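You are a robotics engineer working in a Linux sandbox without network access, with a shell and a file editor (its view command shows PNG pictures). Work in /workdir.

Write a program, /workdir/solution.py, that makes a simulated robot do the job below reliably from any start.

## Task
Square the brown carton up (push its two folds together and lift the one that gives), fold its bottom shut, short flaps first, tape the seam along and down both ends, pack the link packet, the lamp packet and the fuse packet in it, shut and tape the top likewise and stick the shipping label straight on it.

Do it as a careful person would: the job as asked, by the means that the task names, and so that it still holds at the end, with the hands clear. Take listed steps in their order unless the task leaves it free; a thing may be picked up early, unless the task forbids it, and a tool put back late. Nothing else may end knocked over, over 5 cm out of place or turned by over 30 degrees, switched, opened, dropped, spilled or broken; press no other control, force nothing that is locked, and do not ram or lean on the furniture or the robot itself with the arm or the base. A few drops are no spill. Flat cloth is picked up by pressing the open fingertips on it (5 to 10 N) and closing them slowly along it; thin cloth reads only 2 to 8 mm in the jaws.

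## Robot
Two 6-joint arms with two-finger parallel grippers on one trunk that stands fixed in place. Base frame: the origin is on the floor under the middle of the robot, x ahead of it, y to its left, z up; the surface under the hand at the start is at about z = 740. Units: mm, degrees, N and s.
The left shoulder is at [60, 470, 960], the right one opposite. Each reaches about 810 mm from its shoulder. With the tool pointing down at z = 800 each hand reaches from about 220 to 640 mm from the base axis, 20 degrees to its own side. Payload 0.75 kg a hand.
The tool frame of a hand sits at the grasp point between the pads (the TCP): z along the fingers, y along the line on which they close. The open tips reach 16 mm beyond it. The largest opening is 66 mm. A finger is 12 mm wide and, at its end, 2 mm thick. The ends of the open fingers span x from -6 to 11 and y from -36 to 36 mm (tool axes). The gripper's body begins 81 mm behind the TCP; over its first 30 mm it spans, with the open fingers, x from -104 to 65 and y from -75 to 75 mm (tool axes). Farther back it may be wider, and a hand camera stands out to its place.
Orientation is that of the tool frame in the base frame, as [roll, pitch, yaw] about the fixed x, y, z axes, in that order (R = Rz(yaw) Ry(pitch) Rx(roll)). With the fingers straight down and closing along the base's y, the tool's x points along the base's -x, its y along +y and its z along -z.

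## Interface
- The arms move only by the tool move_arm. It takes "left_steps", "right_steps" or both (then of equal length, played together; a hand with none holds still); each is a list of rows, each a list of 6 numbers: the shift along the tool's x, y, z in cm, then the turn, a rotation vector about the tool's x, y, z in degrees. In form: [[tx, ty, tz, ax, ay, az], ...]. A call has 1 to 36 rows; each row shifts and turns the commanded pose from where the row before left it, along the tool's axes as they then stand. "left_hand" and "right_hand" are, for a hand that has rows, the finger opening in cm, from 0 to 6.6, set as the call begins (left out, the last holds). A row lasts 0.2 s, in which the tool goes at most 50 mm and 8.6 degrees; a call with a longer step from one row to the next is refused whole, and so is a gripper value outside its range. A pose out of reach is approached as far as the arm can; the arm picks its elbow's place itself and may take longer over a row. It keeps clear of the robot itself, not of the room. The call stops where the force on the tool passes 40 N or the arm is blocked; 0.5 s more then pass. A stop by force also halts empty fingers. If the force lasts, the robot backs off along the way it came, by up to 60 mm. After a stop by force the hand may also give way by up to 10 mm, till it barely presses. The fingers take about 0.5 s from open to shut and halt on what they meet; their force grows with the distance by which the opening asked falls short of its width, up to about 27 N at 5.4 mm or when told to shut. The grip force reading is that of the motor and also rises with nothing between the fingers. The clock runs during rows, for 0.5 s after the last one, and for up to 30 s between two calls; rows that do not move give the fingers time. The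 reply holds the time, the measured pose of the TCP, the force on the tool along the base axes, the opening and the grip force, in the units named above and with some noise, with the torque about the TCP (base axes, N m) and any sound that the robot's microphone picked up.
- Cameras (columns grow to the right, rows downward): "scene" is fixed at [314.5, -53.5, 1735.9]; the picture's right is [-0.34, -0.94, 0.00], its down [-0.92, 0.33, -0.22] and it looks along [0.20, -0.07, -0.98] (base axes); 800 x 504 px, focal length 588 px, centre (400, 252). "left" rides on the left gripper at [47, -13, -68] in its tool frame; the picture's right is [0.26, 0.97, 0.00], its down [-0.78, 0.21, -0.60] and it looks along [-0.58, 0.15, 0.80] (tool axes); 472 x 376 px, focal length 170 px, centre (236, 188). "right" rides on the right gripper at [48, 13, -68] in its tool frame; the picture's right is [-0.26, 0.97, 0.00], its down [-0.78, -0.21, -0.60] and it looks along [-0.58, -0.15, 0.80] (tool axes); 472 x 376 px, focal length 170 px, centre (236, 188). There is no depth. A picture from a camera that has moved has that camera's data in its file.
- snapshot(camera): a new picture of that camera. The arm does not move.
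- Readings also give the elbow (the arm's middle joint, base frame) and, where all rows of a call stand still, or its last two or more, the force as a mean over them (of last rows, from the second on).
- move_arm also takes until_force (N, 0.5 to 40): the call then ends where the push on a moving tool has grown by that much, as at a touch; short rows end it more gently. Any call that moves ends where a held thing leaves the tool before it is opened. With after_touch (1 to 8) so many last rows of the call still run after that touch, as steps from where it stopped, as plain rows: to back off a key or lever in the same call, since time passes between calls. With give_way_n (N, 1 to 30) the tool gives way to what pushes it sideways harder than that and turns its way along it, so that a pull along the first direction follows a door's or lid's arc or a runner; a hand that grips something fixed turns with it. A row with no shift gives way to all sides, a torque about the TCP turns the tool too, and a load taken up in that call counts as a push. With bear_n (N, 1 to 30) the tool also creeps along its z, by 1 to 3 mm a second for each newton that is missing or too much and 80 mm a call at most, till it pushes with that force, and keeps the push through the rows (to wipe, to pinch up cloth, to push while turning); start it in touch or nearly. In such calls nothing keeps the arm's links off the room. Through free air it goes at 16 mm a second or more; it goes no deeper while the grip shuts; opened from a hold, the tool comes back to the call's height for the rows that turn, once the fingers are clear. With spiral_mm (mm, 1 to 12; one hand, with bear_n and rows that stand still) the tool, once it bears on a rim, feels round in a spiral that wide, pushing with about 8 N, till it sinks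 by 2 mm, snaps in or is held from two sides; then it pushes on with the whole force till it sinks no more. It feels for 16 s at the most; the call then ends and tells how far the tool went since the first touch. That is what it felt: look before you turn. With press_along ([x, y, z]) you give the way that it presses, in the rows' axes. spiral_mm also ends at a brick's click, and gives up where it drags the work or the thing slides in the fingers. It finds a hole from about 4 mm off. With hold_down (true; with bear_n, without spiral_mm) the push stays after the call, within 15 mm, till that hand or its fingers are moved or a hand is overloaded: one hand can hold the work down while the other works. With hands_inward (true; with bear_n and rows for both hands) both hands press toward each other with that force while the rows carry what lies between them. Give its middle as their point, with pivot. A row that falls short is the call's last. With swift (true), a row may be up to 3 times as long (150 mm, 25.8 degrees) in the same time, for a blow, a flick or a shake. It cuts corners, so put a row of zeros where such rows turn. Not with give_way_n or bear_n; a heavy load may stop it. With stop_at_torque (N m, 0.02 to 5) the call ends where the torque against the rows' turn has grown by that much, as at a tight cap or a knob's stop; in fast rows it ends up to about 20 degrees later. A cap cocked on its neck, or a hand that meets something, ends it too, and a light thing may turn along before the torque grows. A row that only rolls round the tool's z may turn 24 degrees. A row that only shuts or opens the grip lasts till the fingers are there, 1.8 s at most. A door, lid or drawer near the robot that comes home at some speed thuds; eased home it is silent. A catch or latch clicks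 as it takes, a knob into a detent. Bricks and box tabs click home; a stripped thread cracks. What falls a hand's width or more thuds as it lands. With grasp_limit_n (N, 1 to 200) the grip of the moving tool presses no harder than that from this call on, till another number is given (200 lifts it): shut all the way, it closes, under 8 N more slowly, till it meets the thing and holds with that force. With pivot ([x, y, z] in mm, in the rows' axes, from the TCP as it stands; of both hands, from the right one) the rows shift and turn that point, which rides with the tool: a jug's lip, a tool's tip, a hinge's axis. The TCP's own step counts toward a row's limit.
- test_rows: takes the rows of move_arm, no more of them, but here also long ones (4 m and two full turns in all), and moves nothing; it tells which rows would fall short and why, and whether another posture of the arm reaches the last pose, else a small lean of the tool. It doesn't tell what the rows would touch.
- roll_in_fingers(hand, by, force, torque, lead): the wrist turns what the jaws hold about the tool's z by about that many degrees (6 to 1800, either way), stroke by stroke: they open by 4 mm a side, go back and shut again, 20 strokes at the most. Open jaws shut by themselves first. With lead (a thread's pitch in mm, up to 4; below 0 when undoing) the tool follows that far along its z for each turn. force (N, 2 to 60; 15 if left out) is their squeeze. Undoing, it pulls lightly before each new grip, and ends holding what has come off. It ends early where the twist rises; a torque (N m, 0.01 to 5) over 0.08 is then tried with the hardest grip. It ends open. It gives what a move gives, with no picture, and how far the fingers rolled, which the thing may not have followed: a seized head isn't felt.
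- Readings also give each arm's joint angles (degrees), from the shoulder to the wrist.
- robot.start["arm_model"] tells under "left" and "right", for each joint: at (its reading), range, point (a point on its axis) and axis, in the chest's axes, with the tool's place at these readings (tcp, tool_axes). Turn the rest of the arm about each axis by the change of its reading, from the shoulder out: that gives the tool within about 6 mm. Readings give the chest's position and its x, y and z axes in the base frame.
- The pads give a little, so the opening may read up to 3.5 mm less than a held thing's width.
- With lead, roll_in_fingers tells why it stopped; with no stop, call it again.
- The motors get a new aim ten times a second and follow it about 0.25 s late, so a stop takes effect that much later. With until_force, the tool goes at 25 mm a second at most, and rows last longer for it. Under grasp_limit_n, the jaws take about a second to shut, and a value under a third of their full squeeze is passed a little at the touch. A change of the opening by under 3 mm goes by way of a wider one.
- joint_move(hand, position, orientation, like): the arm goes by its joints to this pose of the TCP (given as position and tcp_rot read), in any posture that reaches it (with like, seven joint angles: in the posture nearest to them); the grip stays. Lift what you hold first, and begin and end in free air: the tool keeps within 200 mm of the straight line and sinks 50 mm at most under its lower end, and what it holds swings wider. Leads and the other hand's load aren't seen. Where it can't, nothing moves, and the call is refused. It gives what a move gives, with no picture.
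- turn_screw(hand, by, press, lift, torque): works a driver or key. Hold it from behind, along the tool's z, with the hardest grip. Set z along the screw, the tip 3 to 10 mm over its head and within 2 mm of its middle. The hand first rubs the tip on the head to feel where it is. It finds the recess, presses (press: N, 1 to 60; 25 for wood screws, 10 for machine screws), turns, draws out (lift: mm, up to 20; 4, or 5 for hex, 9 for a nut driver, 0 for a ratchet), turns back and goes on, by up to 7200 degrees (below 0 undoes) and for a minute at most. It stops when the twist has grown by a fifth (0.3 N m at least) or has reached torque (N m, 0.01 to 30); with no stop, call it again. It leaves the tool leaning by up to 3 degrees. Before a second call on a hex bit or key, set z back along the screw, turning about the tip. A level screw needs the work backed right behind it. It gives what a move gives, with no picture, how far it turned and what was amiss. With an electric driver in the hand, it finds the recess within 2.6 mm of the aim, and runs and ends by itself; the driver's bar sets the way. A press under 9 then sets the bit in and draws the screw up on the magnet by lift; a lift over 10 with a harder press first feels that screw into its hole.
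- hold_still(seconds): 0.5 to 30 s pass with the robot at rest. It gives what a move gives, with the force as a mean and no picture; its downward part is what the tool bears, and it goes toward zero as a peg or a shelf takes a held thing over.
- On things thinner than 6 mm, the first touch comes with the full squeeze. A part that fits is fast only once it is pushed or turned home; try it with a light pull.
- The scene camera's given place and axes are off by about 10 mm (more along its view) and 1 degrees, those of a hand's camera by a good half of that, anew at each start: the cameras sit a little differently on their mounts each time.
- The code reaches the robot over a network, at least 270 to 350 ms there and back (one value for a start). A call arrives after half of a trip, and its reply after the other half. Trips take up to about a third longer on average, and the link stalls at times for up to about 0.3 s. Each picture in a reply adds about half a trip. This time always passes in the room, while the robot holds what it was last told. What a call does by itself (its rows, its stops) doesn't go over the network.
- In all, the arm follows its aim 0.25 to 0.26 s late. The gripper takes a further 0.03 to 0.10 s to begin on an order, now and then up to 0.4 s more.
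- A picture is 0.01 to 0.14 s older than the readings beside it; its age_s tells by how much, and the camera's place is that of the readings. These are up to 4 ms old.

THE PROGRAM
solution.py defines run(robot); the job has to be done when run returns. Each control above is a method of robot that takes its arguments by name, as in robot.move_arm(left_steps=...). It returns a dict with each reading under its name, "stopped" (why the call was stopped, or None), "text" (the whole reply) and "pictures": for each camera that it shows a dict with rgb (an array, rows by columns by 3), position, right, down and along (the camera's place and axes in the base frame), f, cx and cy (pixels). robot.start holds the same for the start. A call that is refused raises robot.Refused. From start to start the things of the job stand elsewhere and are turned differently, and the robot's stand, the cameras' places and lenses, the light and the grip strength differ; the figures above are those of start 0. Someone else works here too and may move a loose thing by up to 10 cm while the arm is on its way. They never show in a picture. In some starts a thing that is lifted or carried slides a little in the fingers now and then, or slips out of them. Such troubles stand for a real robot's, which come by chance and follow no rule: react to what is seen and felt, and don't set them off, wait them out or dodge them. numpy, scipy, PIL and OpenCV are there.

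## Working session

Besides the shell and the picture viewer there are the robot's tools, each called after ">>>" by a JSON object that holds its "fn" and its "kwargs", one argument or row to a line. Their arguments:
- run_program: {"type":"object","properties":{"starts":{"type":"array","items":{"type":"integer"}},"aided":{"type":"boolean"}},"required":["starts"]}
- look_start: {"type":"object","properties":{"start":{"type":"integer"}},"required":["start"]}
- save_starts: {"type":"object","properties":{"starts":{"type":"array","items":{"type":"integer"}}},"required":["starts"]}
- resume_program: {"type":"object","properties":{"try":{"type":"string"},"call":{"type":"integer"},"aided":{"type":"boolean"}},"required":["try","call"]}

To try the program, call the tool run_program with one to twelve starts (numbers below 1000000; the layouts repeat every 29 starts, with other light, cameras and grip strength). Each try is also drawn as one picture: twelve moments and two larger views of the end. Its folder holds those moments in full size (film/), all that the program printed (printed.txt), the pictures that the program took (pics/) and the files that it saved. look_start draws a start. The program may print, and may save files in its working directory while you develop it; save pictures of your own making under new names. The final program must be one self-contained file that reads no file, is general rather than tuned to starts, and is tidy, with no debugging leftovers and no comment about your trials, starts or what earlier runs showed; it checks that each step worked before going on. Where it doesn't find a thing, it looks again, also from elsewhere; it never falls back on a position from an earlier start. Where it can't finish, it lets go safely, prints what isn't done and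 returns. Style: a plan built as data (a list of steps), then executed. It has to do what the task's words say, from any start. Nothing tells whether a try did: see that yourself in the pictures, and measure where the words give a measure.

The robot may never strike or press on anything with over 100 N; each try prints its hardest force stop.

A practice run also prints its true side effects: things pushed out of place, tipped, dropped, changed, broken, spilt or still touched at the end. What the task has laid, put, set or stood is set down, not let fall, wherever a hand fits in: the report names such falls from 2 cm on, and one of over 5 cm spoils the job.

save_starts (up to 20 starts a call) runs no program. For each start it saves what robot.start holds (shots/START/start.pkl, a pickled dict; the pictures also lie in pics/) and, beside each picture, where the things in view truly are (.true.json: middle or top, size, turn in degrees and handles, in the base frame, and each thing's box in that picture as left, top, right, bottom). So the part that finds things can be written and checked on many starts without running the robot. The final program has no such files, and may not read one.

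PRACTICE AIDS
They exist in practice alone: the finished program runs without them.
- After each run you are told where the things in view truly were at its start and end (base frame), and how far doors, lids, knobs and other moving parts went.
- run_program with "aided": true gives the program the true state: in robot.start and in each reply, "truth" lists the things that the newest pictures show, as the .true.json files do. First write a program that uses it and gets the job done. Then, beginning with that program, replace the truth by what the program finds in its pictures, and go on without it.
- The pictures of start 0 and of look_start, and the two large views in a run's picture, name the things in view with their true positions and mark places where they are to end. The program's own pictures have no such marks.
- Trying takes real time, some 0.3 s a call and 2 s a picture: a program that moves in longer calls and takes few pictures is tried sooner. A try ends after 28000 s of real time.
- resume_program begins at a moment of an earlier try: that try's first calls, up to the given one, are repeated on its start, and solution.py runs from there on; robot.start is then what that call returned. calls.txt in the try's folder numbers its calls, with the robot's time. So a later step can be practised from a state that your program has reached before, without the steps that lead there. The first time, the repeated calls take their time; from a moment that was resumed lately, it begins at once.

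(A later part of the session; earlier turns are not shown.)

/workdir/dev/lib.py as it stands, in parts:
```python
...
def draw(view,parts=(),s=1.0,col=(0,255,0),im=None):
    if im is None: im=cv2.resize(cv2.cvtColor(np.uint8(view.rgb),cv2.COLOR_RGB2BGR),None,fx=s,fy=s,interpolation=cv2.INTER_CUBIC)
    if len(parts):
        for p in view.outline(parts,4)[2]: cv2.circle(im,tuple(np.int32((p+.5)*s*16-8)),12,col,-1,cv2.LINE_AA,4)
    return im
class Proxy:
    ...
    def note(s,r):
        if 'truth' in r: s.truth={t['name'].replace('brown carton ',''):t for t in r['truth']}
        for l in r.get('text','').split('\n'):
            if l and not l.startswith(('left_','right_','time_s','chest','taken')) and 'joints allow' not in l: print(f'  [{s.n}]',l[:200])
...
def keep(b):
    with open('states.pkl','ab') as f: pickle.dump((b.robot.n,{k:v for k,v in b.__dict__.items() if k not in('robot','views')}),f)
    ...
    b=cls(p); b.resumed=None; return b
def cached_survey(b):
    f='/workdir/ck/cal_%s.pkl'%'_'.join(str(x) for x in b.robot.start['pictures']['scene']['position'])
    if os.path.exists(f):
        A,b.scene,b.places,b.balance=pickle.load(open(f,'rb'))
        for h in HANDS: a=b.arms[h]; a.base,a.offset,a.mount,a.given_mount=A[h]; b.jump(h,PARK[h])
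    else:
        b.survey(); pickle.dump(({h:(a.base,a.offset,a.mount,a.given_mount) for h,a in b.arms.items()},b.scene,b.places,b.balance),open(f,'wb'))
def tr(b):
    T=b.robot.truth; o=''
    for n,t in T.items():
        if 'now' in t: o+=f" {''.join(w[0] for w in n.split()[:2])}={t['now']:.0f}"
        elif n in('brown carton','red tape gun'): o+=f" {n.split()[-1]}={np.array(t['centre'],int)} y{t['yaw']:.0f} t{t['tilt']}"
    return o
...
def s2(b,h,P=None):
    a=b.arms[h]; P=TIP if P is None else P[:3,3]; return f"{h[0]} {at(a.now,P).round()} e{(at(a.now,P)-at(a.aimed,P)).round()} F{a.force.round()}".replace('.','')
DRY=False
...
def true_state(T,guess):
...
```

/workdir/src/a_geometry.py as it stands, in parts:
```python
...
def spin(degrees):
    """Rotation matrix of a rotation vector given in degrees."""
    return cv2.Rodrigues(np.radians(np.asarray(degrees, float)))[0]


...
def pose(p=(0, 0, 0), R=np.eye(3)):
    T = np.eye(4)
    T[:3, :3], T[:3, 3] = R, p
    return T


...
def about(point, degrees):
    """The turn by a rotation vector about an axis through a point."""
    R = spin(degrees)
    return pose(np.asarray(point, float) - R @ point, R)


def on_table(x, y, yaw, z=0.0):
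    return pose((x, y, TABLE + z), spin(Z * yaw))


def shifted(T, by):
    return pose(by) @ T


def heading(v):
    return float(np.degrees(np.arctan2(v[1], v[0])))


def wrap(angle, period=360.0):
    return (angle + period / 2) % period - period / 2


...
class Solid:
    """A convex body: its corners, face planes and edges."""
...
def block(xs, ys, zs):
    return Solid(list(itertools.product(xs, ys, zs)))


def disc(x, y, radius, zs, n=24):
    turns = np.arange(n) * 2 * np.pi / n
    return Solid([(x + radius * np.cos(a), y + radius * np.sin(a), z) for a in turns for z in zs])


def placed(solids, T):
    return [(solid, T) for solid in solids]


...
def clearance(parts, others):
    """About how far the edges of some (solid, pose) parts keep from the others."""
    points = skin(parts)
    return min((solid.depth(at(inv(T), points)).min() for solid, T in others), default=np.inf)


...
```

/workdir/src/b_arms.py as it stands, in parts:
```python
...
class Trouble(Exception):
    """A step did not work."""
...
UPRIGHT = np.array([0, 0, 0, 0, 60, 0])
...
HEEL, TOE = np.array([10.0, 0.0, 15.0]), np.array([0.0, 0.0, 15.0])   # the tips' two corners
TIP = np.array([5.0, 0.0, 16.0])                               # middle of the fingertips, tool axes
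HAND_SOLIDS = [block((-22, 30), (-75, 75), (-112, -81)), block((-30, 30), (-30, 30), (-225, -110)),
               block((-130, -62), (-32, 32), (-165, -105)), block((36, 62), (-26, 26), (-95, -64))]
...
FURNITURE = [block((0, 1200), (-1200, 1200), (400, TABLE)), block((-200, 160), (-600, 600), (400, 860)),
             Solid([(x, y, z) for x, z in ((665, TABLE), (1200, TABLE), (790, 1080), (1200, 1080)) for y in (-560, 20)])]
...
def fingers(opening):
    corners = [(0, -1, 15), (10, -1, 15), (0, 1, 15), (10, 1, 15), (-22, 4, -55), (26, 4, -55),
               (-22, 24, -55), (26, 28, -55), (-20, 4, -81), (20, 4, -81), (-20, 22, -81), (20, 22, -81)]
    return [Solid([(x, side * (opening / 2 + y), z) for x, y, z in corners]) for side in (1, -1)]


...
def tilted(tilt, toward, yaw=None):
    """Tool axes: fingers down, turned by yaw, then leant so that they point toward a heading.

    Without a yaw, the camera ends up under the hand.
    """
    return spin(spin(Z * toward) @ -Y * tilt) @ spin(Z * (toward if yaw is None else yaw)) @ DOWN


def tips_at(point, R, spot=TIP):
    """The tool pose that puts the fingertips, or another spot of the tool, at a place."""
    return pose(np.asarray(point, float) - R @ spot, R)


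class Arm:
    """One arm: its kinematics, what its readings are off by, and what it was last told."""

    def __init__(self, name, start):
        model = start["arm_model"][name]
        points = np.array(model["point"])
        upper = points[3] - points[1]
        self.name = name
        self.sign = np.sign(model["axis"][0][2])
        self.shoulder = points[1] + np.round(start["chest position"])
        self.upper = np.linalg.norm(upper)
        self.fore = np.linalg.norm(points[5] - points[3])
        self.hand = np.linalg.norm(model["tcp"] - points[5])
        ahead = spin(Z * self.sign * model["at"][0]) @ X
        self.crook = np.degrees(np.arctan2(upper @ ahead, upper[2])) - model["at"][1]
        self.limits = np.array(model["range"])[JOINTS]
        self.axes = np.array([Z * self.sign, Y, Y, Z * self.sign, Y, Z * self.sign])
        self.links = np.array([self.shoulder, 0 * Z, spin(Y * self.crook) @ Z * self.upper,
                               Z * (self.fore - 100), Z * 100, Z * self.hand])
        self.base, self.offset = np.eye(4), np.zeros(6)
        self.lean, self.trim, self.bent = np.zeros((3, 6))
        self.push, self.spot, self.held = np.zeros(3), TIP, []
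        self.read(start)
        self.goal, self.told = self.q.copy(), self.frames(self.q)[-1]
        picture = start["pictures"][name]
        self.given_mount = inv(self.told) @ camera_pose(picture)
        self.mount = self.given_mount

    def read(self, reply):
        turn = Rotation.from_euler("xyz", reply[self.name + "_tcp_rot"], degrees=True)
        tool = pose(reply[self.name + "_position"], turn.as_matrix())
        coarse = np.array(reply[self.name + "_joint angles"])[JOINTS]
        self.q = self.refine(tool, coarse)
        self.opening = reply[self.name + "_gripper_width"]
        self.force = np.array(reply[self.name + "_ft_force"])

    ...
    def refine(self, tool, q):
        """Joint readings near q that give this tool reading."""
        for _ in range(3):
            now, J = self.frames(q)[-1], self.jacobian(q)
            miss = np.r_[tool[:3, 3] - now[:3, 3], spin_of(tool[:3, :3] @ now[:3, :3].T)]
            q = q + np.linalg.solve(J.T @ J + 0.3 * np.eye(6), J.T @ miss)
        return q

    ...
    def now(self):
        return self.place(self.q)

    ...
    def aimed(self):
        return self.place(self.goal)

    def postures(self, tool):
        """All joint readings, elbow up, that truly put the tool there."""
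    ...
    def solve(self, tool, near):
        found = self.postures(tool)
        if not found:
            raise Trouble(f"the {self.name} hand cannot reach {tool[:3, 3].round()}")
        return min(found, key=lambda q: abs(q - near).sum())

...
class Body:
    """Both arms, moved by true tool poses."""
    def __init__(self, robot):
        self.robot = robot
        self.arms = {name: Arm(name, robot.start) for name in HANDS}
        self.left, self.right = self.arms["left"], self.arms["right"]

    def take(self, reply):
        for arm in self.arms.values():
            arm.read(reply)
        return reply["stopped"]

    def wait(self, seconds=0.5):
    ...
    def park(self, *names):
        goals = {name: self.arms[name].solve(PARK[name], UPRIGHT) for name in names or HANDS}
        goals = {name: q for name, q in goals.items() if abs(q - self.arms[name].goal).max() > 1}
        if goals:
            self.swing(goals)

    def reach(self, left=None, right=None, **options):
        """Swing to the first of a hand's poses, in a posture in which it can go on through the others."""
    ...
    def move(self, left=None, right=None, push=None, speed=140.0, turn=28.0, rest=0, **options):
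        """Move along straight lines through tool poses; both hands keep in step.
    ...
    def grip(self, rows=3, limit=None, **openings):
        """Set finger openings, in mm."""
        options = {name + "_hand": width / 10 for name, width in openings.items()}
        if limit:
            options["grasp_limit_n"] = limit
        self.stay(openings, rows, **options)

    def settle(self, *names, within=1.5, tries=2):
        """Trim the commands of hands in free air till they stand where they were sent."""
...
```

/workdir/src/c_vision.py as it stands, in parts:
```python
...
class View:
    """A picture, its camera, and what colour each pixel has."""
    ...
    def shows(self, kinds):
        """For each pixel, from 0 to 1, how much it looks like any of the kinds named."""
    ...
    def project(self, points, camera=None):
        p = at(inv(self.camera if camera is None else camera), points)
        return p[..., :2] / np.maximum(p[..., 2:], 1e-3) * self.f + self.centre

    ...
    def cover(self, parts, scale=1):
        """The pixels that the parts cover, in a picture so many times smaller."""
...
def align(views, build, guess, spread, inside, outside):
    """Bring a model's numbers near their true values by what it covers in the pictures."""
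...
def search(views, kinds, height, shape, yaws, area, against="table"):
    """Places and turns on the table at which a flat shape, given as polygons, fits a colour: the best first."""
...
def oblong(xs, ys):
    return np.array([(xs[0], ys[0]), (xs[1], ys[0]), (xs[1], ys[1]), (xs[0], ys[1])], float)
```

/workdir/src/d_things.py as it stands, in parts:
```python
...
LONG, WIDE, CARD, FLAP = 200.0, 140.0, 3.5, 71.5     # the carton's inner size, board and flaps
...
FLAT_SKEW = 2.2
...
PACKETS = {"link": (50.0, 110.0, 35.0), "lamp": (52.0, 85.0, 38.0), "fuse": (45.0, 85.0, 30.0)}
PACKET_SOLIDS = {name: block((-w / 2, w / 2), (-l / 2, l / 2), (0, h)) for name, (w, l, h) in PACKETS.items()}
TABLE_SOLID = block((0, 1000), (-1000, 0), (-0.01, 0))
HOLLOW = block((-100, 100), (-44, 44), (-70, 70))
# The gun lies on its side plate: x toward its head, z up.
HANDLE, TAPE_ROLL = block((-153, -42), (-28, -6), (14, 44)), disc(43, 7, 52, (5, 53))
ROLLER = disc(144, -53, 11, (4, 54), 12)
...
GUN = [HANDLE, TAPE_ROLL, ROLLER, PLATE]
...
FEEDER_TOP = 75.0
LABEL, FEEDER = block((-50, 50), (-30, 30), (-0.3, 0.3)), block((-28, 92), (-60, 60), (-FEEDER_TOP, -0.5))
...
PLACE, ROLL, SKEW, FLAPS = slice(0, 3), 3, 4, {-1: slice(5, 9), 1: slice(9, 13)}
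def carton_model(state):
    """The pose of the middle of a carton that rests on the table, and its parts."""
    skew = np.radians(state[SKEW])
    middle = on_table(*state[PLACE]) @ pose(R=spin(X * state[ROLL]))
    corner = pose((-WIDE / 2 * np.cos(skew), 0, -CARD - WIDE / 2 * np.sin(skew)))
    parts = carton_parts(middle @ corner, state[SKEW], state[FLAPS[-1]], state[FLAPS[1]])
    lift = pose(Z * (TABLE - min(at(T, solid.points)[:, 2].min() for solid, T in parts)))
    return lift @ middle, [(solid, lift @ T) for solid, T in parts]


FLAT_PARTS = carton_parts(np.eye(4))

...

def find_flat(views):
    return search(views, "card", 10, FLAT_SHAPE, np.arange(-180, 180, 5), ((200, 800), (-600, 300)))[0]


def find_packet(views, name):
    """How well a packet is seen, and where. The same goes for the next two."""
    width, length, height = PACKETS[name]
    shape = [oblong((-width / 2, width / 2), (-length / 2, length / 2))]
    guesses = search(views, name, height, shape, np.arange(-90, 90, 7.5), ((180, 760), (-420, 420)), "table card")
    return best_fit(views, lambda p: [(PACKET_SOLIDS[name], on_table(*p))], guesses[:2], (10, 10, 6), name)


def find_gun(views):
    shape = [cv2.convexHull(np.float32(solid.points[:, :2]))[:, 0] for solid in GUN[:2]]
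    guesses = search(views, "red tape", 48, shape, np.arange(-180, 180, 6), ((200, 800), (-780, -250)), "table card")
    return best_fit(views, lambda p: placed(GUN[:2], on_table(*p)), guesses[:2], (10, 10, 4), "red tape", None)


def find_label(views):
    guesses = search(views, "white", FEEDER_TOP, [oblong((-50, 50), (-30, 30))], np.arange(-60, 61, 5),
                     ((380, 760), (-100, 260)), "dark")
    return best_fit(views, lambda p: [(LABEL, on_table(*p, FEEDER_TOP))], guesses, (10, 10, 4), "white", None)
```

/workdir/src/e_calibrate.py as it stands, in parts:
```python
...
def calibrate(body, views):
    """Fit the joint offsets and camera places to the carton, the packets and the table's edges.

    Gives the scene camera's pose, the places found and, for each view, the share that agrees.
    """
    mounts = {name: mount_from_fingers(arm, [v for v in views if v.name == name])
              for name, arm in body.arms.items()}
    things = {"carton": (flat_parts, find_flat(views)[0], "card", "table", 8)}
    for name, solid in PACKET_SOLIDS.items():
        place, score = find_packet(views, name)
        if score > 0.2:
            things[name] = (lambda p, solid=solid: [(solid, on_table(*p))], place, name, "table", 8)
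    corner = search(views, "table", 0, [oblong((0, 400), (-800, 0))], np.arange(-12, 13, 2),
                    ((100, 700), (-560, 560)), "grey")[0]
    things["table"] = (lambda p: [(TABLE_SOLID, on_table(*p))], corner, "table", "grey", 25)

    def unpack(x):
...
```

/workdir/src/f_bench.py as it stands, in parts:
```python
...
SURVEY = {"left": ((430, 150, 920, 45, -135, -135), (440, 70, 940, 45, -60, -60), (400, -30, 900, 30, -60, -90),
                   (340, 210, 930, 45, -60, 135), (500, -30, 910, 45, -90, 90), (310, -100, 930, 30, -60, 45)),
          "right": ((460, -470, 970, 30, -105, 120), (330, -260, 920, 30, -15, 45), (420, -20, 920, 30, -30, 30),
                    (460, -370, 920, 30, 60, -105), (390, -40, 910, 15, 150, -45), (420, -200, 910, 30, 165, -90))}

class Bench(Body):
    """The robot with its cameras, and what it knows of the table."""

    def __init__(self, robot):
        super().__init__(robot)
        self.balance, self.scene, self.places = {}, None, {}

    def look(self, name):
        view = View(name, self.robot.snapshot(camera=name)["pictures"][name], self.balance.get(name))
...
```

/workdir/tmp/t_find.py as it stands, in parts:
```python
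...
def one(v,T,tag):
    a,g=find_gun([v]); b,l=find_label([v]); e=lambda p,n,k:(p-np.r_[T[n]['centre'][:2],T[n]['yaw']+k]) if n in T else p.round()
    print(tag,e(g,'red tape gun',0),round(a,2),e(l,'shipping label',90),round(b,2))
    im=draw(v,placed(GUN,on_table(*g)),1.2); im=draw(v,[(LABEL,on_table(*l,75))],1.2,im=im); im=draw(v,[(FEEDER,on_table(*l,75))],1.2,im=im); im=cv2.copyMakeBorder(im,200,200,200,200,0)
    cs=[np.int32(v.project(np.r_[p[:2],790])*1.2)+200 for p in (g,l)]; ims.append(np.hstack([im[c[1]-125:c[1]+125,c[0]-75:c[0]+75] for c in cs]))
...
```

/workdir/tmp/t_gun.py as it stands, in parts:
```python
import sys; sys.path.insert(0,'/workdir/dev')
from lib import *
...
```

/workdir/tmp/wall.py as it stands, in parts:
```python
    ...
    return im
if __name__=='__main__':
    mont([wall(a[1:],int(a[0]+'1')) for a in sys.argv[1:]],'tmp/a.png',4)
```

```bash
cd /workdir; python - <<'E'
s=open('src/d_things.py').read()
old=s[s.index('HANDLE, TAPE_ROLL'):s.index('GUN = [')]
s=s.replace(old,'''HANDLE = Solid([(x, -17 + a * y, 29 + b * z) for x in (-152, -27) for y, z in ((11, 12), (8, 15))
                for a, b in itertools.product((1, -1), repeat=2)])
TAPE_ROLL, ROLLER = disc(38, 6, 54, (5, 53)), disc(143, -51, 11, (5, 53), 12)
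PLATE = Solid([(x, y, z) for z in (0, 5)
               for x, y in ((-42, 21), (69, 20), (149, -51), (144, -59), (0, -40), (-42, -30))])
''')
s=s.replace('''    return best_fit(views, lambda p: [(LABEL, on_table(*p, FEEDER_TOP))], guesses, (10, 10, 4), "white", None)
''','''    share, place = best_fit(views, lambda p: parts_of("label", p)[:1], guesses, (10, 10, 4), "white", "dark")
    return 1.5 * share, fit(views, lambda p: parts_of("label", p)[:1], place, (10, 10, 4), "white", None)[1]
''')
s=s.replace("lambda p: [(PACKET_SOLIDS[name], on_table(*p))]","lambda p: parts_of(name, p)").replace("lambda p: placed(GUN[:2], on_table(*p))",'lambda p: parts_of("gun", p)[:2]')
s=s.replace('''def find_flat(''','''def parts_of(name, place):
    if name == "label":
        return placed([LABEL, FEEDER], on_table(*place, FEEDER_TOP))
    return placed(GUN if name == "gun" else [PACKET_SOLIDS[name]], on_table(*place))


def find_flat(''')
s=s.replace('''FLAT_PARTS = ''','''def carton_shape(state):
    """The carton's parts with its hollow filled in when it stands, as that is too dark to see through."""
    middle, parts = carton_model(state)
    return parts + [(HOLLOW, middle)] * bool(abs(state[ROLL]) > 45)


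FLAT_PARTS = ''')
s=s.replace("HOLLOW = block((-100, 100), (-44, 44), (-70, 70))","HOLLOW = block((-101, 101), (-44, 44), (-71, 71))")
s=s.rstrip('\n')+'''


FINDERS = {"gun": find_gun, "label": find_label,
           **{name: functools.partial(find_packet, name=name) for name in PACKETS}}


'''
open('src/d_things.py','w').write(s)
s=open('src/e_calibrate.py').read()
s=s.replace('find_flat(views)[0]','find_flat(views)')
old=s[s.index('    for name, solid in PACKET_SOLIDS'):s.index('    corner = ')]
s=s.replace(old,'''    for name in PACKETS:
        things[name] = (functools.partial(parts_of, name), find_packet(views, name)[1], name, "table", 8)
''')
s=s.replace("Gives the scene camera's pose, the places found and, for each view, the share that agrees.","Gives the places found and, for each view, the share of the carton's outline that agrees.")
open('src/e_calibrate.py','w').write(s)
s=open('src/f_bench.py').read()
s=s[:s.index('class Bench')].rstrip('\n')+'''
# Places from which a hand's camera overlooks its side of the table.
LOOKOUTS = {"left": ((320, 190, 1010, 0, 0, 0), (400, 230, 1020, 10, -90, -70), (310, 20, 1060, 0, 0, -20)),
            "right": ((330, -480, 1000, 0, 0, 0), (440, -440, 1020, 15, 90, 80), (420, -640, 980, 0, 0, 60))}


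class Bench(Body):
    """The robot with its cameras, and what it knows of the things on the table."""

    def __init__(self, robot):
        super().__init__(robot)
        self.balance, self.places = {}, {}
        self.scene = self.table = self.carton = None
        self.surveys = 0

    def things(self, *but):
        """The solids of what lies on the table; the carton is taken as one lump."""
        parts = [part for name, place in self.places.items() if name not in but for part in parts_of(name, place)]
        if "carton" not in but:
            corners = np.vstack([at(T, solid.points) for solid, T in carton_model(self.carton)[1]])
            parts.append((Solid(corners), np.eye(4)))
        return parts

    def obstacles(self):
        if self.carton is None:
            return super().obstacles() + [(FURNITURE[0], pose(Z * 90))]
        return super().obstacles() + self.things()

    def look(self, name):
        view = View(name, self.robot.snapshot(camera=name)["pictures"][name], self.balance.get(name))
        self.balance[name] = view.balance
        if name in HANDS:
            arm = self.arms[name]
            arm.q = view.q = arm.refine(view.given @ inv(arm.given_mount), arm.q)
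            view.camera = arm.now @ arm.mount
        elif self.scene is not None:
            view.camera = self.scene
        if self.scene is not None:
            for arm in self.arms.values():
                view.blockers += arm.parts(arm.q)[:2 if arm.name == name else -len(arm.held) or None]
        return view

    def views(self, *names):
        return [self.look(name) for name in ("scene",) + names]

    def survey(self):
        """Look at the table from many places and calibrate arms and cameras on it."""
        self.scene = self.carton = None
        self.park()
        views = self.views(*HANDS)
        for name in HANDS:
            for stand in SURVEY[name]:
                tool = pose(stand[:3] + Z * 15 * self.surveys, tilted(*stand[3:]))
                self.swing({name: self.arms[name].solve(tool, UPRIGHT)})
                views.append(self.look(name))
            self.park(name)
        self.surveys += 1
        places, shares = calibrate(self, views)
        if np.percentile(shares, 20) < 0.3 or np.median(shares) < 0.5:
            raise Trouble("the pictures of the flat carton do not agree")
        self.scene, self.table = views[0].camera, on_table(*places["table"])
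        self.carton = flat_state(places["carton"])
        self.find(*FINDERS)

    def seek(self, hands, judge):
        """Judge pictures from where the hands are, then from elsewhere, till judge is content."""
        if judge(self.views(*hands)):
            return True
        free = [name for name in hands if not self.arms[name].held and not self.arms[name].push.any()]
        for stands in zip(*(LOOKOUTS[name] for name in free)):
            self.reach(**{name: pose(stand[:3], tilted(*stand[3:])) for name, stand in zip(free, stands)},
                       **{name + "_hand": 6.6 for name in free})
            if judge(self.views(*hands)):
                return True
        return False

    def find(self, *names, hands=HANDS):
        """Look where packets, gun or label are now."""
        missing = list(names)

        def judge(views):
            for name in list(missing):
                share, place = FINDERS[name](views)
                if share > 0.3:
                    self.places[name] = place
                    missing.remove(name)
            return not missing

        if not self.seek(hands, judge):
            raise Trouble("cannot find the " + " or the ".join(missing))

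    def locate(self, *hands, skew=2.0, flaps=None, rolls=()):
        """Look where the carton is now and how it is bent; gives how far it is from where it was thought.

        skew and flaps tell how unsure those angles are; rolls are other ways in which it may stand.
        """
        before = self.carton
        spread = np.r_[14, 14, 4, 0, skew, np.zeros(8)]
        spread[FLAPS[self.upper_end]] = flaps or 0

        def judge(views):
            guesses = [np.r_[before[PLACE], roll, before[SKEW:]] for roll in (before[ROLL], *rolls)]
            how = (spread, "card tape", "table grey")
            share, state = best_fit(views, carton_shape, guesses, *how)
            if share < 0.75:
                guesses = [state] + [align(views, carton_shape, guess, *how) for guess in guesses]
                share, state = best_fit(views, carton_shape, guesses, *how)
            if share > 0.35:
                self.carton = state
            return share > 0.35

        if not self.seek(hands, judge):
            raise Trouble("cannot make out the carton")
        return np.linalg.norm((self.carton - before)[PLACE] * (1, 1, 2))

    @property
    def upper_end(self):
        """-1 while the carton's bottom is up, else 1."""
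        return -1 if self.carton[ROLL] < 0 else 1

    @property
    def middle(self):
        return carton_model(self.carton)[0]

    @property
    def rim(self):
        """The middle of the upper long hinges' plane: x to the right along the seam, y away, z up."""
        return pose(self.middle[:3, 3] + 48 * Z, spin(Z * self.carton[2]))


'''
open('src/f_bench.py','w').write(s)
s=open('src/d_things.py').read()
s=s.replace('''def parts_of(''','''def flat_state(place):
    return np.r_[place, 0, FLAT_SKEW, np.zeros(8)]


def parts_of(''').replace("np.arange(-180, 180, 5), ((200, 800), (-600","np.arange(-175, 5, 5), ((200, 800), (-600")
open('src/d_things.py','w').write(s)
s=open('src/b_arms.py').read()
s=s.replace('''class Arm:''','''def by_hand(moments):
    """Turn a list of {hand: value} into {hand: list of values}."""
    return {name: [moment[name] for moment in moments] for name in moments[0]}


class Arm:''')
s=s.replace('''            arm.read(reply)
        return reply["stopped"]''','''            arm.read(reply)
        self.sounds += re.findall(r"\\w+", str(reply.get("heard") or ""))
        return reply["stopped"]''').replace('''self.arms["right"]

''','''self.arms["right"]
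        self.sounds = []

''')
s=s.rstrip('\n')+'''

    def withdraw(self, *names):
        """Stop pushing, then draw the hands back and up as far as they can go."""
        self.move(push={name: np.zeros(3) for name in names})
        for name in names:
            arm = self.arms[name]
            back = arm.aimed @ pose(-30 * Z)
            for way in ([back, shifted(back, 60 * Z)], [back], [shifted(arm.aimed, 25 * Z)]):
                with contextlib.suppress(Trouble):
                    self.move(**{name: way}, speed=80)
                    break


'''
open('src/b_arms.py','w').write(s)
E
cat > src/g_packets.py <<'E'
# ---------------------------------------------------------------- the packets

PACKING_PLACE = (355.0, -20.0, -90.0)
WORK_ZONE = block((0, 900), (-800, 118), (TABLE, TABLE + 175))
BEDS = {"link": (30.0, 7.0), "lamp": (-30.0, 7.0), "fuse": (0.0, 44.0)}    # along the carton, and height


def raised(tool, height):
    """The same pose with the fingertips at a height over the table."""
    return shifted(tool, Z * (TABLE + height - at(tool, TIP)[2]))


def moving_holds(name):
    """Tool poses on a packet for carrying it about, the handiest first."""
    return [tips_at((0, 0, PACKETS[name][2] - 19), tilted(tilt, toward))
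            for tilt in (0, 20, -20, 38, -38, 52) for toward in (90, -90)]


def packing_holds(name):
    """Shallow holds near one end, with which the hand fits between the carton's flaps."""
    hold = tips_at((0, 21, PACKETS[name][2] - 12), tilted(0, 90))
    return [hold, pose(R=spin(Z * 180)) @ hold]


def open_hand(tool, opening=66):
    return placed(fingers(opening) + HAND_SOLIDS, tool)


class Packing(Bench):
    """Moving the packets out of the way, and into the carton."""

    def can_take(self, hand, tool, others):
        """Whether an open hand can come down to this pose between the other things."""
        return (all(self.arms[hand].postures(shifted(tool, step)) for step in (0 * Z, 65 * Z, 8 * X))
                and clearance(open_hand(tool), others + placed(FURNITURE, np.eye(4))) > 3
                and self.arms[hand].entry([shifted(tool, 65 * Z), tool]) is not None)

    def awkward(self, name, place, others):
        """0 for a packet that lies aside, ready for packing; 1 if the left hand can take it with ease; else 2."""
        T, zones = on_table(*place), [(WORK_ZONE, np.eye(4)), (LEFT_LANE, on_table(*self.flat_place))]
        if clearance(parts_of(name, place), zones) > 0 and any(
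                self.can_take("left", T @ hold, others + zones[:1]) for hold in packing_holds(name)):
            return 0
        return 1 if any(self.can_take("left", T @ hold, others) for hold in moving_holds(name)[:6]) else 2

    def free_places(self, name, others):
        """Places with room for a packet and fingers: those at the far left first, from the robot outward."""
        for gap_wanted, across, turn, along in itertools.product(
                (22, 17), range(-50, -420, -20), (0, 90), range(22, 330, 8)):
            T = self.table @ pose((along + turn / 4, across, 0), spin(Z * turn))
            place = np.r_[T[:2, 3], heading(T[:, 0])]
            if clearance(parts_of(name, place), others) > gap_wanted:
                yield place

    def next_shift(self, levels):
        """A packet, hand, hold and new place with which the table gets tidier."""
        for wanted, name in itertools.product((0, 1), levels):
            if levels[name] <= wanted:
                continue
            others, T = self.things(name), on_table(*self.places[name])
            holds = [(hand, hold) for hold in moving_holds(name) for hand in HANDS[:1 + wanted]
                     if self.can_take(hand, T @ hold, others)][:4]
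            for place in self.free_places(name, others) if holds else ():
                if self.awkward(name, place, others) > wanted:
                    continue
                for (hand, hold), turn in itertools.product(holds, (0, 180)):
                    if self.can_take(hand, on_table(*place + turn * Z) @ hold, others):
                        return name, hand, hold, place + turn * Z
        raise Trouble("there is no way to move the packets aside")

    def make_room(self):
        """Lay the packets that are still loose at the left, out of the carton's way."""
        loose = [name for name in PACKETS if name not in self.packed]
        for _ in range(8):
            self.park()
            self.find(*loose)
            levels = {name: self.awkward(name, self.places[name], self.things(name, "carton")) for name in loose}
            if not any(levels.values()):
                return
            name, hand, hold, place = self.next_shift(levels)
            self.pick_packet(name, hand, hold)
            self.set_packet(name, hand, place)
        raise Trouble("the packets are still in the way")

    def pick_packet(self, name, hand, hold):
        arm, thought = self.arms[hand], self.places[name]
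        tool = on_table(*thought) @ hold
        self.reach(**{hand: [shifted(tool, 65 * Z), tool], hand + "_hand": 6.6})
        self.find(name, hands=(hand,))
        place = self.places[name]
        place[2] = thought[2] + wrap(place[2] - thought[2], 180)
        if np.linalg.norm(place - thought) > 15:
            raise Trouble(f"the {name} packet has moved")
        tool = on_table(*place) @ hold
        self.move(**{hand: shifted(tool, 28 * Z)})
        self.settle(hand)
        self.move(**{hand: tool}, speed=60)
        self.grip(6, 18, **{hand: 0})
        if abs(arm.opening + 1.5 - PACKETS[name][0]) > 5:
            raise Trouble(f"the {name} packet is not in the fingers")
        arm.held, self.taken[hand] = [(PACKET_SOLIDS[name], inv(hold))], (name, self.places.pop(name))
        self.move(**{hand: shifted(tool, 65 * Z)}, speed=90, carrying=True)

    def still_holding(self, hand, width):
        if abs(self.arms[hand].opening - width) > 8:
            raise Trouble(f"the {self.taken[hand][0]} has slipped out of the fingers")

    def let_go(self, hand, opening):
        self.grip(**{hand: opening})
        self.arms[hand].held = []
        self.taken.pop(hand, None)

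    def set_packet(self, name, hand, place):
        tool = on_table(*place, 1) @ inv(self.arms[hand].held[0][1])
        self.reach(**{hand: [shifted(tool, 65 * Z), tool]}, carrying=True)
        self.still_holding(hand, PACKETS[name][0])
        self.move(**{hand: tool}, speed=70, carrying=True)
        self.let_go(hand, PACKETS[name][0] + 12)
        self.places[name] = place
        self.move(**{hand: shifted(tool, 65 * Z)})

    def way_in(self, name):
        """Tool poses that bring a packet, low end first, from over the carton down to its bed."""
        (along, height), hold = BEDS[name], packing_holds(name)[0]
        lean = pose(R=spin(-Y * 6 * np.sign(along)) @ spin(X * 15))
        lowest, tips = at(lean, PACKET_SOLIDS[name].points)[:, 2].min(), at(lean @ hold, TIP)
        entry, bed = (on_table(*self.carton[PLACE]) @ pose((x, 25 - tips[1], height - lowest)) @ lean @ hold
                      for x in (-15, along))
        return [raised(entry, 225), raised(bed, 125), bed]

    def seen_inside(self, name):
        """Whether a packet shows in the carton."""
        floor = [(block((-85, 85), (-55, 55), (30, 70)), on_table(*self.carton[PLACE]))]
        mouth = [(block((-100, 100), (-70, 70), (170, 171)), floor[0][1])]
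        for view in self.views("left"):
            distance = np.linalg.norm(view.camera[:3, 3] - floor[0][1][:3, 3])
            if (view.shows(name) * view.cover(floor) * view.cover(mouth)).sum() * (distance / view.f) ** 2 > 500:
                return True
        return False

    def pack(self, name):
        self.park()
        if not self.seen_inside(name):
            self.make_room()
            T, others = on_table(*self.places[name]), self.things(name)
            holds = [hold for hold in packing_holds(name) if self.can_take("left", T @ hold, others)]
            if not holds:
                raise Trouble(f"there is no room to take the {name} packet")
            self.pick_packet(name, "left", holds[0])
            self.locate()
            self.reach(left=self.way_in(name), carrying=True)
            self.still_holding("left", PACKETS[name][0])
            self.locate("left")
            way = self.way_in(name)
            self.move(left=way[0], carrying=True)
            self.settle("left")
            self.move(left=way[1:], speed=60, carrying=True)
            self.let_go("left", PACKETS[name][0] + 10)
            self.move(left=way[1::-1], speed=90)
            if not self.seen_inside(name):
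                raise Trouble(f"the {name} packet does not show in the carton")
        self.packed.append(name)
        self.places.pop(name, None)


E
cat > src/h_carton.py <<'E'
# ---------------------------------------------------------------- squaring and turning the carton

SQUARING_ROOM = block((-215, 250), (-122, 122), (0, 150))       # what the carton sweeps
LEFT_LANE = block((-240, -100), (-45, 45), (0, 100))            # where the left hand lies meanwhile


def clamp(middle, out, roll, tilt, up):
    """Both hands' poses with the open fingertips against the carton's two end walls."""
    frame = middle @ pose(Y * up, spin(X * roll))
    return {name: frame @ tips_at(X * side * (LONG / 2 + CARD + out), tilted(tilt, 90 + 90 * side), TOE)
            for name, side in zip(HANDS, (-1, 1))}


class Squaring(Bench):
    """Bringing the flat carton into shape, and turning it over."""

    @property
    def left_fold(self):
        """On the table under the left fold of the lying carton: x toward the right fold."""
        return carton_model(self.carton)[1][0][1] @ pose(-CARD * Z)

    def choose_place(self):
        """Where the carton can be squared clear of feeder and gun: near the robot, as the arms are stiffer there."""
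        self.find("gun", "label")
        others = self.things("carton", *PACKETS)

        def cost(place):
            T = on_table(*place)
            parts = [(SQUARING_ROOM, T), (LEFT_LANE, T)] + open_hand(T @ tips_at((255, 0, 5), tilted(26, 180), TOE))
            room = min(clearance(parts, others), clearance(others, parts), at(inv(self.table), T[:3, 3])[0] - 40)
            return 20 * max(0, 18 - room) + abs(place[0] - 365) + abs(place[1] + 140) / 2

        self.flat_place = np.array(min(itertools.product(range(320, 420, 5), range(-180, -60, 5), [-90.0]), key=cost))

    def lay_straight(self):
        """Slide the flat carton to that place under two fingertips."""
        def presses(place, up=0.0):
            return {name: tips_at(at(on_table(*place), (x, 0, z + up)), tilted(tilt, toward), HEEL)
                    for name, x, z, toward in (("left", -65, 8, -70), ("right", 165, 12, 70))}

        for _ in range(4):
            self.park()
            self.locate(*HANDS, skew=0)
            start = self.carton[PLACE]
            if abs((start - self.flat_place) / (10, 12, 5)).max() < 1:
                return
            places = np.linspace(start, self.flat_place, 9)
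            for tilt in (30, 40, 48, 52):
                ways = by_hand([presses(start, 40)] + [presses(place) for place in places])
                if all(self.arms[name].entry(way) is not None for name, way in ways.items()):
                    break
            self.reach(**ways, left_hand=0, right_hand=0)
            if self.locate(skew=0) > 15:
                continue
            self.move(**presses(start), speed=60)
            self.move(push={name: -7 * Z for name in HANDS})
            self.move(**{name: way[1:] for name, way in ways.items()}, speed=70, rest=2)
            self.carton[PLACE] = self.flat_place
            self.withdraw(*HANDS)
        raise Trouble("the flat carton does not come to lie straight")

    def push_folds(self):
        """Push the two folds together and lift the right one as it gives, till the walls lean the other way."""
        def left(x, tilt, up=0.0):
            return fold @ tips_at((x, 0, 10 * np.sin(np.radians(tilt)) + up), tilted(tilt, 0), TOE)

        def right(skew, out=0.0, up=0.0):
            corner = LONG * X + spin(-Y * skew) @ X * WIDE + (out, 0, CARD + up)
            return fold @ tips_at(corner, tilted(26, 180), TOE)

        def squeeze(force, slope):
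            along = fold[:3, :3] @ spin(-Y * slope) @ X * force
            return {"left": along * (1, 1, 0) - 3 * Z, "right": -along}

        def span():
            return np.linalg.norm(at(self.left.now, TOE) - at(self.right.now, TOE))

        fold, skew = self.left_fold, self.carton[SKEW]
        self.reach(left=[left(-25, 23, 60), left(0, 23), left(0, 56)],
                   right=[right(skew, 20, 60), right(skew), right(118)], left_hand=6.6, right_hand=6.6)
        if self.locate(*HANDS, skew=0) > 15:
            raise Trouble("the carton has moved")
        fold = self.left_fold
        if skew < 10:
            self.move(left=left(-14, 23, 8), right=right(0, 14, 8))
            self.settle(*HANDS)
            self.move(left=left(-14, 23), right=right(0, 14, 0.9), push={name: -4 * Z for name in HANDS}, rest=2)
            high = at(inv(fold) @ self.right.now, HEEL)[2] + (0.2, -0.8, 1.0)[self.squeezes % 3]
            self.squeezes += 1
            self.move(left=left(-10, 23, 1), right=right(FLAT_SKEW, 8, high), speed=30, rest=1,
                      push={name: 0 * Z for name in HANDS})
            self.settle("right", within=0.6, tries=4)
            self.move(left=left(3, 23), right=right(FLAT_SKEW, -1, high), speed=20, rest=1)
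            self.move(push=squeeze(6, 1), rest=1)
            self.move(right=[about(fold[:3, 3], -fold[:3, 1] * a) @ self.right.aimed for a in (5, 10)],
                      left=[left(3, 28), left(3, 33)], push=squeeze(6, 11), speed=50, rest=1)
            flat = span()
            for force in range(10, 32, 3):
                self.move(push=squeeze(force, 11), rest=1)
                if span() < min(flat - 4, LONG + WIDE):
                    break
            else:
                self.move(push=squeeze(6, 11))
                self.move(right=right(FLAT_SKEW), speed=50)
                raise Trouble("the folds do not give")
            skew, up = 28, high
        else:
            up = -8
            self.move(left=[left(-14, 35, 3), left(0, 35)], right=[right(skew, 20, up), right(skew, 0, up)], speed=50)
        skews = np.linspace(min(skew + 12, 110), 118, 7)
        self.move(left=[left(-2, np.interp(a, (25, 95), (38, 56))) for a in skews],
                  right=[right(a, 0, up) for a in skews], speed=50, rest=2,
                  push=by_hand([squeeze(np.interp(a, (40, 75), (10, 5)), 0.4 * a) for a in skews]))
        self.move(right=[right(a, 0, up) for a in (105, 92, 80)], push={name: 0 * Z for name in HANDS}, speed=60)
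        self.move(left=[left(-20, 56, 8), left(-70, 45, 100)], right=[right(70, 25, 10), right(70, 70, 50)])
        self.carton = np.r_[at(fold, (112, 0, 0))[:2], self.carton[2], 0, 80, np.zeros(8)]

    def overbend(self, skew):
        """Draw the upper wall over to that skew and back, so that the creases keep more of their bend."""
        def top(skew, up=0.0):
            return fold @ tips_at(180 * X + spin(-Y * skew) @ X * WIDE + Z * (2 * CARD + up), tilted(20, 180), HEEL)

        fold, start = self.left_fold, self.carton[SKEW]
        self.reach(left=fold @ tips_at((-150, -60, 200), tilted(45, 20)), right=[top(start, 30), top(90), top(skew)])
        self.move(right=top(start), push={"right": -5 * Z}, speed=50, rest=1)
        self.move(right=[top(a) for a in np.linspace(start, skew, 8)], speed=70, rest=2)
        self.move(right=[top(a) for a in np.linspace(skew, 90, 6)] + [top(90, 40)], speed=70,
                  push={"right": [-force * Z for force in (5, 4, 3, 2, 1, 0, 0)]})
        self.move(right=fold @ tips_at((320, 0, 200), tilted(20, 180)))
        self.carton[:2], self.carton[SKEW] = at(fold, (100, 0, 0))[:2], 90

    def square(self):
        self.locate(*HANDS, skew=15)
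        if self.carton[SKEW] < 10:
            self.carton[SKEW] = FLAT_SKEW
            self.lay_straight()
        bent = 112.0
        for _ in range(7):
            skew = self.carton[SKEW]
            if abs(skew - 90) < 3.5:
                return
            if skew < 66:
                self.push_folds()
            else:
                bent = min(158, bent + 1.7 * (90 - skew)) if skew < 90 else 70 - 2 * (skew - 90)
                self.overbend(bent)
                bent = max(bent, 112)
            self.locate(*HANDS, skew=15)
            if self.carton[SKEW] < 10:
                break
        if abs(self.carton[SKEW] - 90) > 7:
            raise Trouble(f"the carton's corners stand at {self.carton[SKEW]:.0f} degrees")

    def carry(self, place, roll, first=0.0, tilt=40.0, up=10.0):
        """Clamp the carton between both hands, turn it to a roll about its length and set it down at a place.

        The hands begin rolled by first, lean by tilt and hold it by up toward its top.
        """
        def way():
            states = np.linspace(self.carton, np.r_[place, roll, self.carton[SKEW:]], 7)
            middles = [shifted(carton_model(state)[0], 12 * Z) for state in states]
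            return [self.middle] + middles + [shifted(middles[-1], -12 * Z)]

        def hands(middle, out=0.0, height=0.0):
            return clamp(shifted(middle, height * Z), out, first - before, tilt, up)

        before = self.carton[ROLL]
        self.reach(**by_hand([hands(self.middle, 35, 70)] + [hands(middle) for middle in way()]),
                   left_hand=6.6, right_hand=6.6)
        if self.locate(*HANDS) > 20:
            raise Trouble("the carton has moved")
        middles = way()
        self.move(**hands(middles[0], 15))
        self.settle(*HANDS)
        self.move(**hands(middles[0]), speed=40)
        squeezes = [{"left": 5.5 * middle[:3, 0], "right": -5.5 * middle[:3, 0]} for middle in middles]
        self.move(push=squeezes[0], rest=1)
        self.move(**by_hand([hands(middle) for middle in middles]), push=by_hand(squeezes), speed=55, turn=15, rest=1)
        self.carton[:4] = *place, roll
        self.move(push={name: 0 * Z for name in HANDS})
        self.move(**by_hand([hands(middles[-1], 30), hands(middles[-1], 40, 70)]), speed=80)
        self.locate(*HANDS, skew=3, flaps=3, rolls={before} - {roll})

    def stand(self, place, roll):
        """Have the carton stand at a place: bottom up with a roll of -90, upright with 90."""
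        turns = {(0, -90): (place, -90, 45, 72, 0), (-90, 90): ((400, -150, -90), 0, -55, 72, 0),
                 (0, 90): ((385, -150, -90), 90, -65, 72, 12)}
        self.locate(*HANDS, rolls={0, self.carton[ROLL] or roll} - {self.carton[ROLL]})
        for _ in range(6):
            if self.carton[ROLL] != roll:
                self.carry(*turns[self.carton[ROLL], roll])
            elif abs((self.carton[PLACE] - place) / (9, 12, 4)).max() > 1:
                self.carry(place, roll)
            else:
                return
        raise Trouble("the carton does not come to stand where it should")


E
cat > src/z_job.py <<'E'
# ---------------------------------------------------------------- the job

TAPING_PLACE = (375.0, -200.0, -90.0)


class Job(Packing, Squaring):
    def __init__(self, robot):
        super().__init__(robot)
        self.flat_place, self.squeezes = None, 0
        self.taken, self.packed = {}, []

    def recover(self):
        """After a mishap: put down what is held and bring the hands clear."""
        for hand, arm in self.arms.items():
            name = self.taken.get(hand, [None])[0]
            if name != "label" and arm.opening < 12 and name:
                self.let_go(hand, 30)
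            elif not name and self.carton is not None:
                self.grip(**{hand: min(66, arm.opening + 20)})
        self.withdraw(*HANDS)
        for hand, (name, place) in list(self.taken.items()):
            if name in PACKETS:
                self.set_packet(name, hand, place)
            elif name == "gun":
                self.put_gun_back()
        self.park()


Step = collections.namedtuple("Step", "what action arguments tries", defaults=((), 4))
PLAN = [
    Step("look the table over", Job.survey),
    Step("find a place to work", Job.choose_place),
    Step("lay the packets aside", Job.make_room),
    Step("square the carton up", Job.square, tries=6),
    Step("stand it bottom up", Job.stand, (TAPING_PLACE, -90)),
]


def attempt(job, step):
    """Try a step till it has worked; gives what went wrong the last time, or None."""
    trouble = None
    for _ in range(step.tries):
        try:
            return step.action(job, *step.arguments)
        except (Trouble, job.robot.Refused) as error:
            trouble = error
            print(f"Trying to {step.what}: {trouble}.")
        for _ in range(2):
            with contextlib.suppress(Trouble, job.robot.Refused):
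                job.recover()
                break
    return trouble


def run(robot):
    job = Job(robot)
    for done, step in enumerate(PLAN):
        if attempt(job, step):
            print("Not done: " + "; ".join(rest.what for rest in PLAN[done:]) + ".")
            return
    print("The carton is packed, taped and labelled.")
E
python - <<'E'
s=open('/workdir/dev/lib.py').read()
s=s[:s.index('def cached_survey')]+s[s.index('def tr(b)'):]
s+='''
def thumb(v,parts,centre,tag,px=300,size=560):
    im=draw(v,parts)
    if v.name=='scene':
        c=v.project(np.array(centre,float)); r=size/2*v.f/np.linalg.norm(v.camera[:3,3]-centre); s=px/(2*r)
        im=cv2.warpAffine(im,np.array([[s,0,px/2-s*c[0]],[0,s,px*.4-s*c[1]]]),(px,int(px*.8)),flags=cv2.INTER_CUBIC)
    else: im=cv2.resize(im[::-1,::-1],(px,int(px*.8)),interpolation=cv2.INTER_AREA)
    im=np.uint8(255*(im/255.)**.75); cv2.putText(im,tag,(3,14),0,.45,(0,255,255),1); return im
def _hook(cls,name,after):
    f=getattr(cls,name)
    def g(b,*a,**k):
        r=f(b,*a,**k)
        if not DRY:
            try: after(b,r,*a,**k)
            except Exception as e: print('hook',name,repr(e))
        return r
    setattr(cls,name,g)
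_best=best_fit
def best_fit(*a,**k):
    r=_best(*a,**k); SH.append(round(float(r[0]),2)); return r
SH=[]
def who(skip=('g','after','_located','_found','locate','find','_trace','play','move','stay','swing','reach','grip','_logged','take')):
    f=sys._getframe(1)
    while f.f_code.co_name in skip: f=f.f_back
    return f'{f.f_code.co_name}:{f.f_lineno}'
def _located(b,r,*a,**k):
    o=f'[{b.robot.n}] loc {who()} {b.carton[:5].round()} {SH[-1]}'
    if b.robot.truth:
        t=true_state(b.robot.truth,b.carton); e=b.carton-t; E=FLAPS[b.upper_end]; o+=f' err {e[:5]} fl {t[E].round()} {b.carton[E][::2].round()}'
        if abs(true_state.extra[0])>2 or true_state.extra[1]>3: o+=f' !{true_state.extra[0]},{true_state.extra[1]}'
    print(o)
def _found(b,r,*names,**k):
    o=f'[{b.robot.n}] find'
    for n in names:
        t=[t for m,t in b.robot.truth.items() if m in(n+' packet','red tape '+n,'shipping '+n)]
        o+=f' {n}{b.places[n].round()}'
        if t:
            e=b.places[n]-np.r_[t[0]['centre'][:2],t[0]['yaw']+90*(n=='label')]; e[2]=wrap(e[2],180)
            if abs(e).max()>2.5: o+=f'E{e.round()}'
    print(o,SH[-len(names):])
def _trace(b,r,*a,**k):
    with open('trace.txt','a') as f: f.write(f"[{b.robot.n}] {who()} "+' '.join(s2(b,h,pose(b.arms[h].spot))+f' w{b.arms[h].opening:.0f}' for h in a[0])+' '+str(b.robot.last.get('heard') or '')+'\\n')
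_hook(Bench,'locate',_located); _hook(Bench,'find',_found); _hook(Body,'play',_trace)
def steps(b,first=0,last=None):
    for i,step in list(enumerate(PLAN))[first:last]:
        if not DRY: keep(b)
        print(f'STEP {i} {step.what} call {b.robot.n} t {b.robot.last["time_s"]:.0f}')
        if attempt(b,step): print('FAILED'); return False
    if not DRY: keep(b)
    print(f'END call {b.robot.n} t {b.robot.last["time_s"]:.0f}'); return True
'''
open('/workdir/dev/lib.py','w').write(s)
E
cat > dev/dry.py <<'E'
"""python dev/dry.py LAYOUTS... : run the plan on an ideal kinematic robot with ideal eyes"""
import sys,os
sys.path.insert(0,'/workdir/dev')
import lib
from lib import *
lib.DRY=True
def layout(k):
    f=f'/workdir/ck/layout{k}.pkl'
    if not os.path.exists(f):
        s0=pickle.load(open(f'/workdir/shots/{k}/start.pkl','rb')); T={}
        for g in glob.glob(f'/workdir/shots/{k}/pics/*.true.json'): T.update({t['name'].replace('brown carton ',''):t for t in json.load(open(g))['things']})
        P=lambda n,a=0:np.r_[T[n]['centre'][:2],T[n]['yaw']+a]
        pl={n:P(n+' packet') for n in PACKETS}; pl['label']=P('shipping label',90); V=[View('scene',s0['pictures']['scene'])]
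        pl['gun']=P('red tape gun') if 'red tape gun' in T else {1:np.r_[480,-470,10.],6:np.r_[464,-506,10.]}.get(k,find_gun(V)[1])
        c=true_state(T,flat_state(find_flat(V))); tb=search(V,"table",0,[oblong((0,400),(-800,0))],np.arange(-12,13,2),((100,700),(-560,560)),"grey")[0]
        pickle.dump((pl,c[:3],tb),open(f,'wb'))
    return pickle.load(open(f,'rb'))
class Fake:
    Refused=KeyError; truth={}
    def __init__(s,k): s.start=pickle.load(open(f'/workdir/shots/{k}/start.pkl','rb')); s.n=0; s.last={'time_s':0}; s.L=layout(k)
    def __getattr__(s,k):
        def f(**kw):
            s.n+=1; s.last['time_s']+=.9+.2*max([len(v) for n,v in kw.items() if n.endswith('_steps')]+[0])
            for h in HANDS:
                if h+'_hand' in kw:
                    w=kw[h+'_hand']*10; a=s.b.arms[h]
                    for n,p in s.b.places.items():
                        if w==0 and clearance(placed(fingers(0),a.aimed),parts_of(n,p))<0: w={'gun':21.7,'label':0}.get(n) if n not in PACKETS else PACKETS[n][0]-1
                    a.opening=w
            return {}
        return f
def take(b,r):
    for a in b.arms.values(): a.q=a.goal.copy()
    if abs(b.right.push[1])>15: b.right.q=b.right.solve(shifted(b.right.now,12*Y),b.right.q)
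    if b.right.push.any(): b.sounds+=['rip']*6+['snap']
def survey(b):
    pl,c,tb=b.robot.L; b.places={k:v.copy() for k,v in pl.items()}; b.carton=flat_state(c); b.table=on_table(*tb); b.scene=np.eye(4); b.park()
Body.take=take; Bench.find=lambda *a,**k:None; Bench.locate=lambda *a,**k:0.; PLAN[0]=PLAN[0]._replace(action=survey)
Job.seen_inside=lambda b,n:n not in b.places and not b.taken
_room=Body.room; _swing=Body.swing
def room(b,*a): r=_room(b,*a); b._r.append(r); return r
def swing(b,*a,**k):
    b._r=[]; _swing(b,*a,**k)
    if max(b._r)<0 or len(b._r)>16: print('   route',who(),len(b._r),round(max(b._r)))
Body.room=room; Body.swing=swing
_set=Job.set_packet
def setp(b,n,h,p): print('  ',n,h[0],round(np.degrees(np.arccos(-b.arms[h].aimed[2,2].clip(-1,1)))),p.round(),end=''); _set(b,n,h,p)
Job.set_packet=setp
if os.path.exists('/workdir/dev/dry_more.py'): exec(open('/workdir/dev/dry_more.py').read())
def go(r,last=None):
    b=r.b=Job(r); t=time.time()
    for i,step in enumerate(PLAN[:last]):
        try: step.action(b,*step.arguments)
        except Trouble as e:
            import traceback; print(' FAIL',step.what,e,[f'{f.name}:{f.lineno}' for f in traceback.extract_tb(e.__traceback__)][1:4]); return False
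    print(' ok',r.n,'calls',round(r.last['time_s']),'s cpu',round(time.time()-t),b.flat_place); return True
if __name__=='__main__':
    for k in sys.argv[2:] or range(19):
        r=Fake(int(k)); print(k,r.L[2],end=''); go(r,int(sys.argv[1]))
E
python dev/dry.py 9
```

```text
Traceback (most recent call last):
  File "/workdir/dev/dry.py", line 4, in <module>
    import lib
  File "/workdir/dev/lib.py", line 3, in <module>
    for _f in sorted(glob.glob('/workdir/src/*.py')): exec(compile(open(_f).read(),_f,'exec'))
                                                      ~~~~^^^^^^^^^^^^^^^^^^^^^^^^^^^^^^^^^^^^
  File "/workdir/src/z_job.py", line 29, in <module>
    Step = collections.namedtuple("Step", "what action arguments tries", defaults=((), 4))
           ^^^^^^^^^^^
NameError: name 'collections' is not defined. Did you forget to import 'collections'?
```

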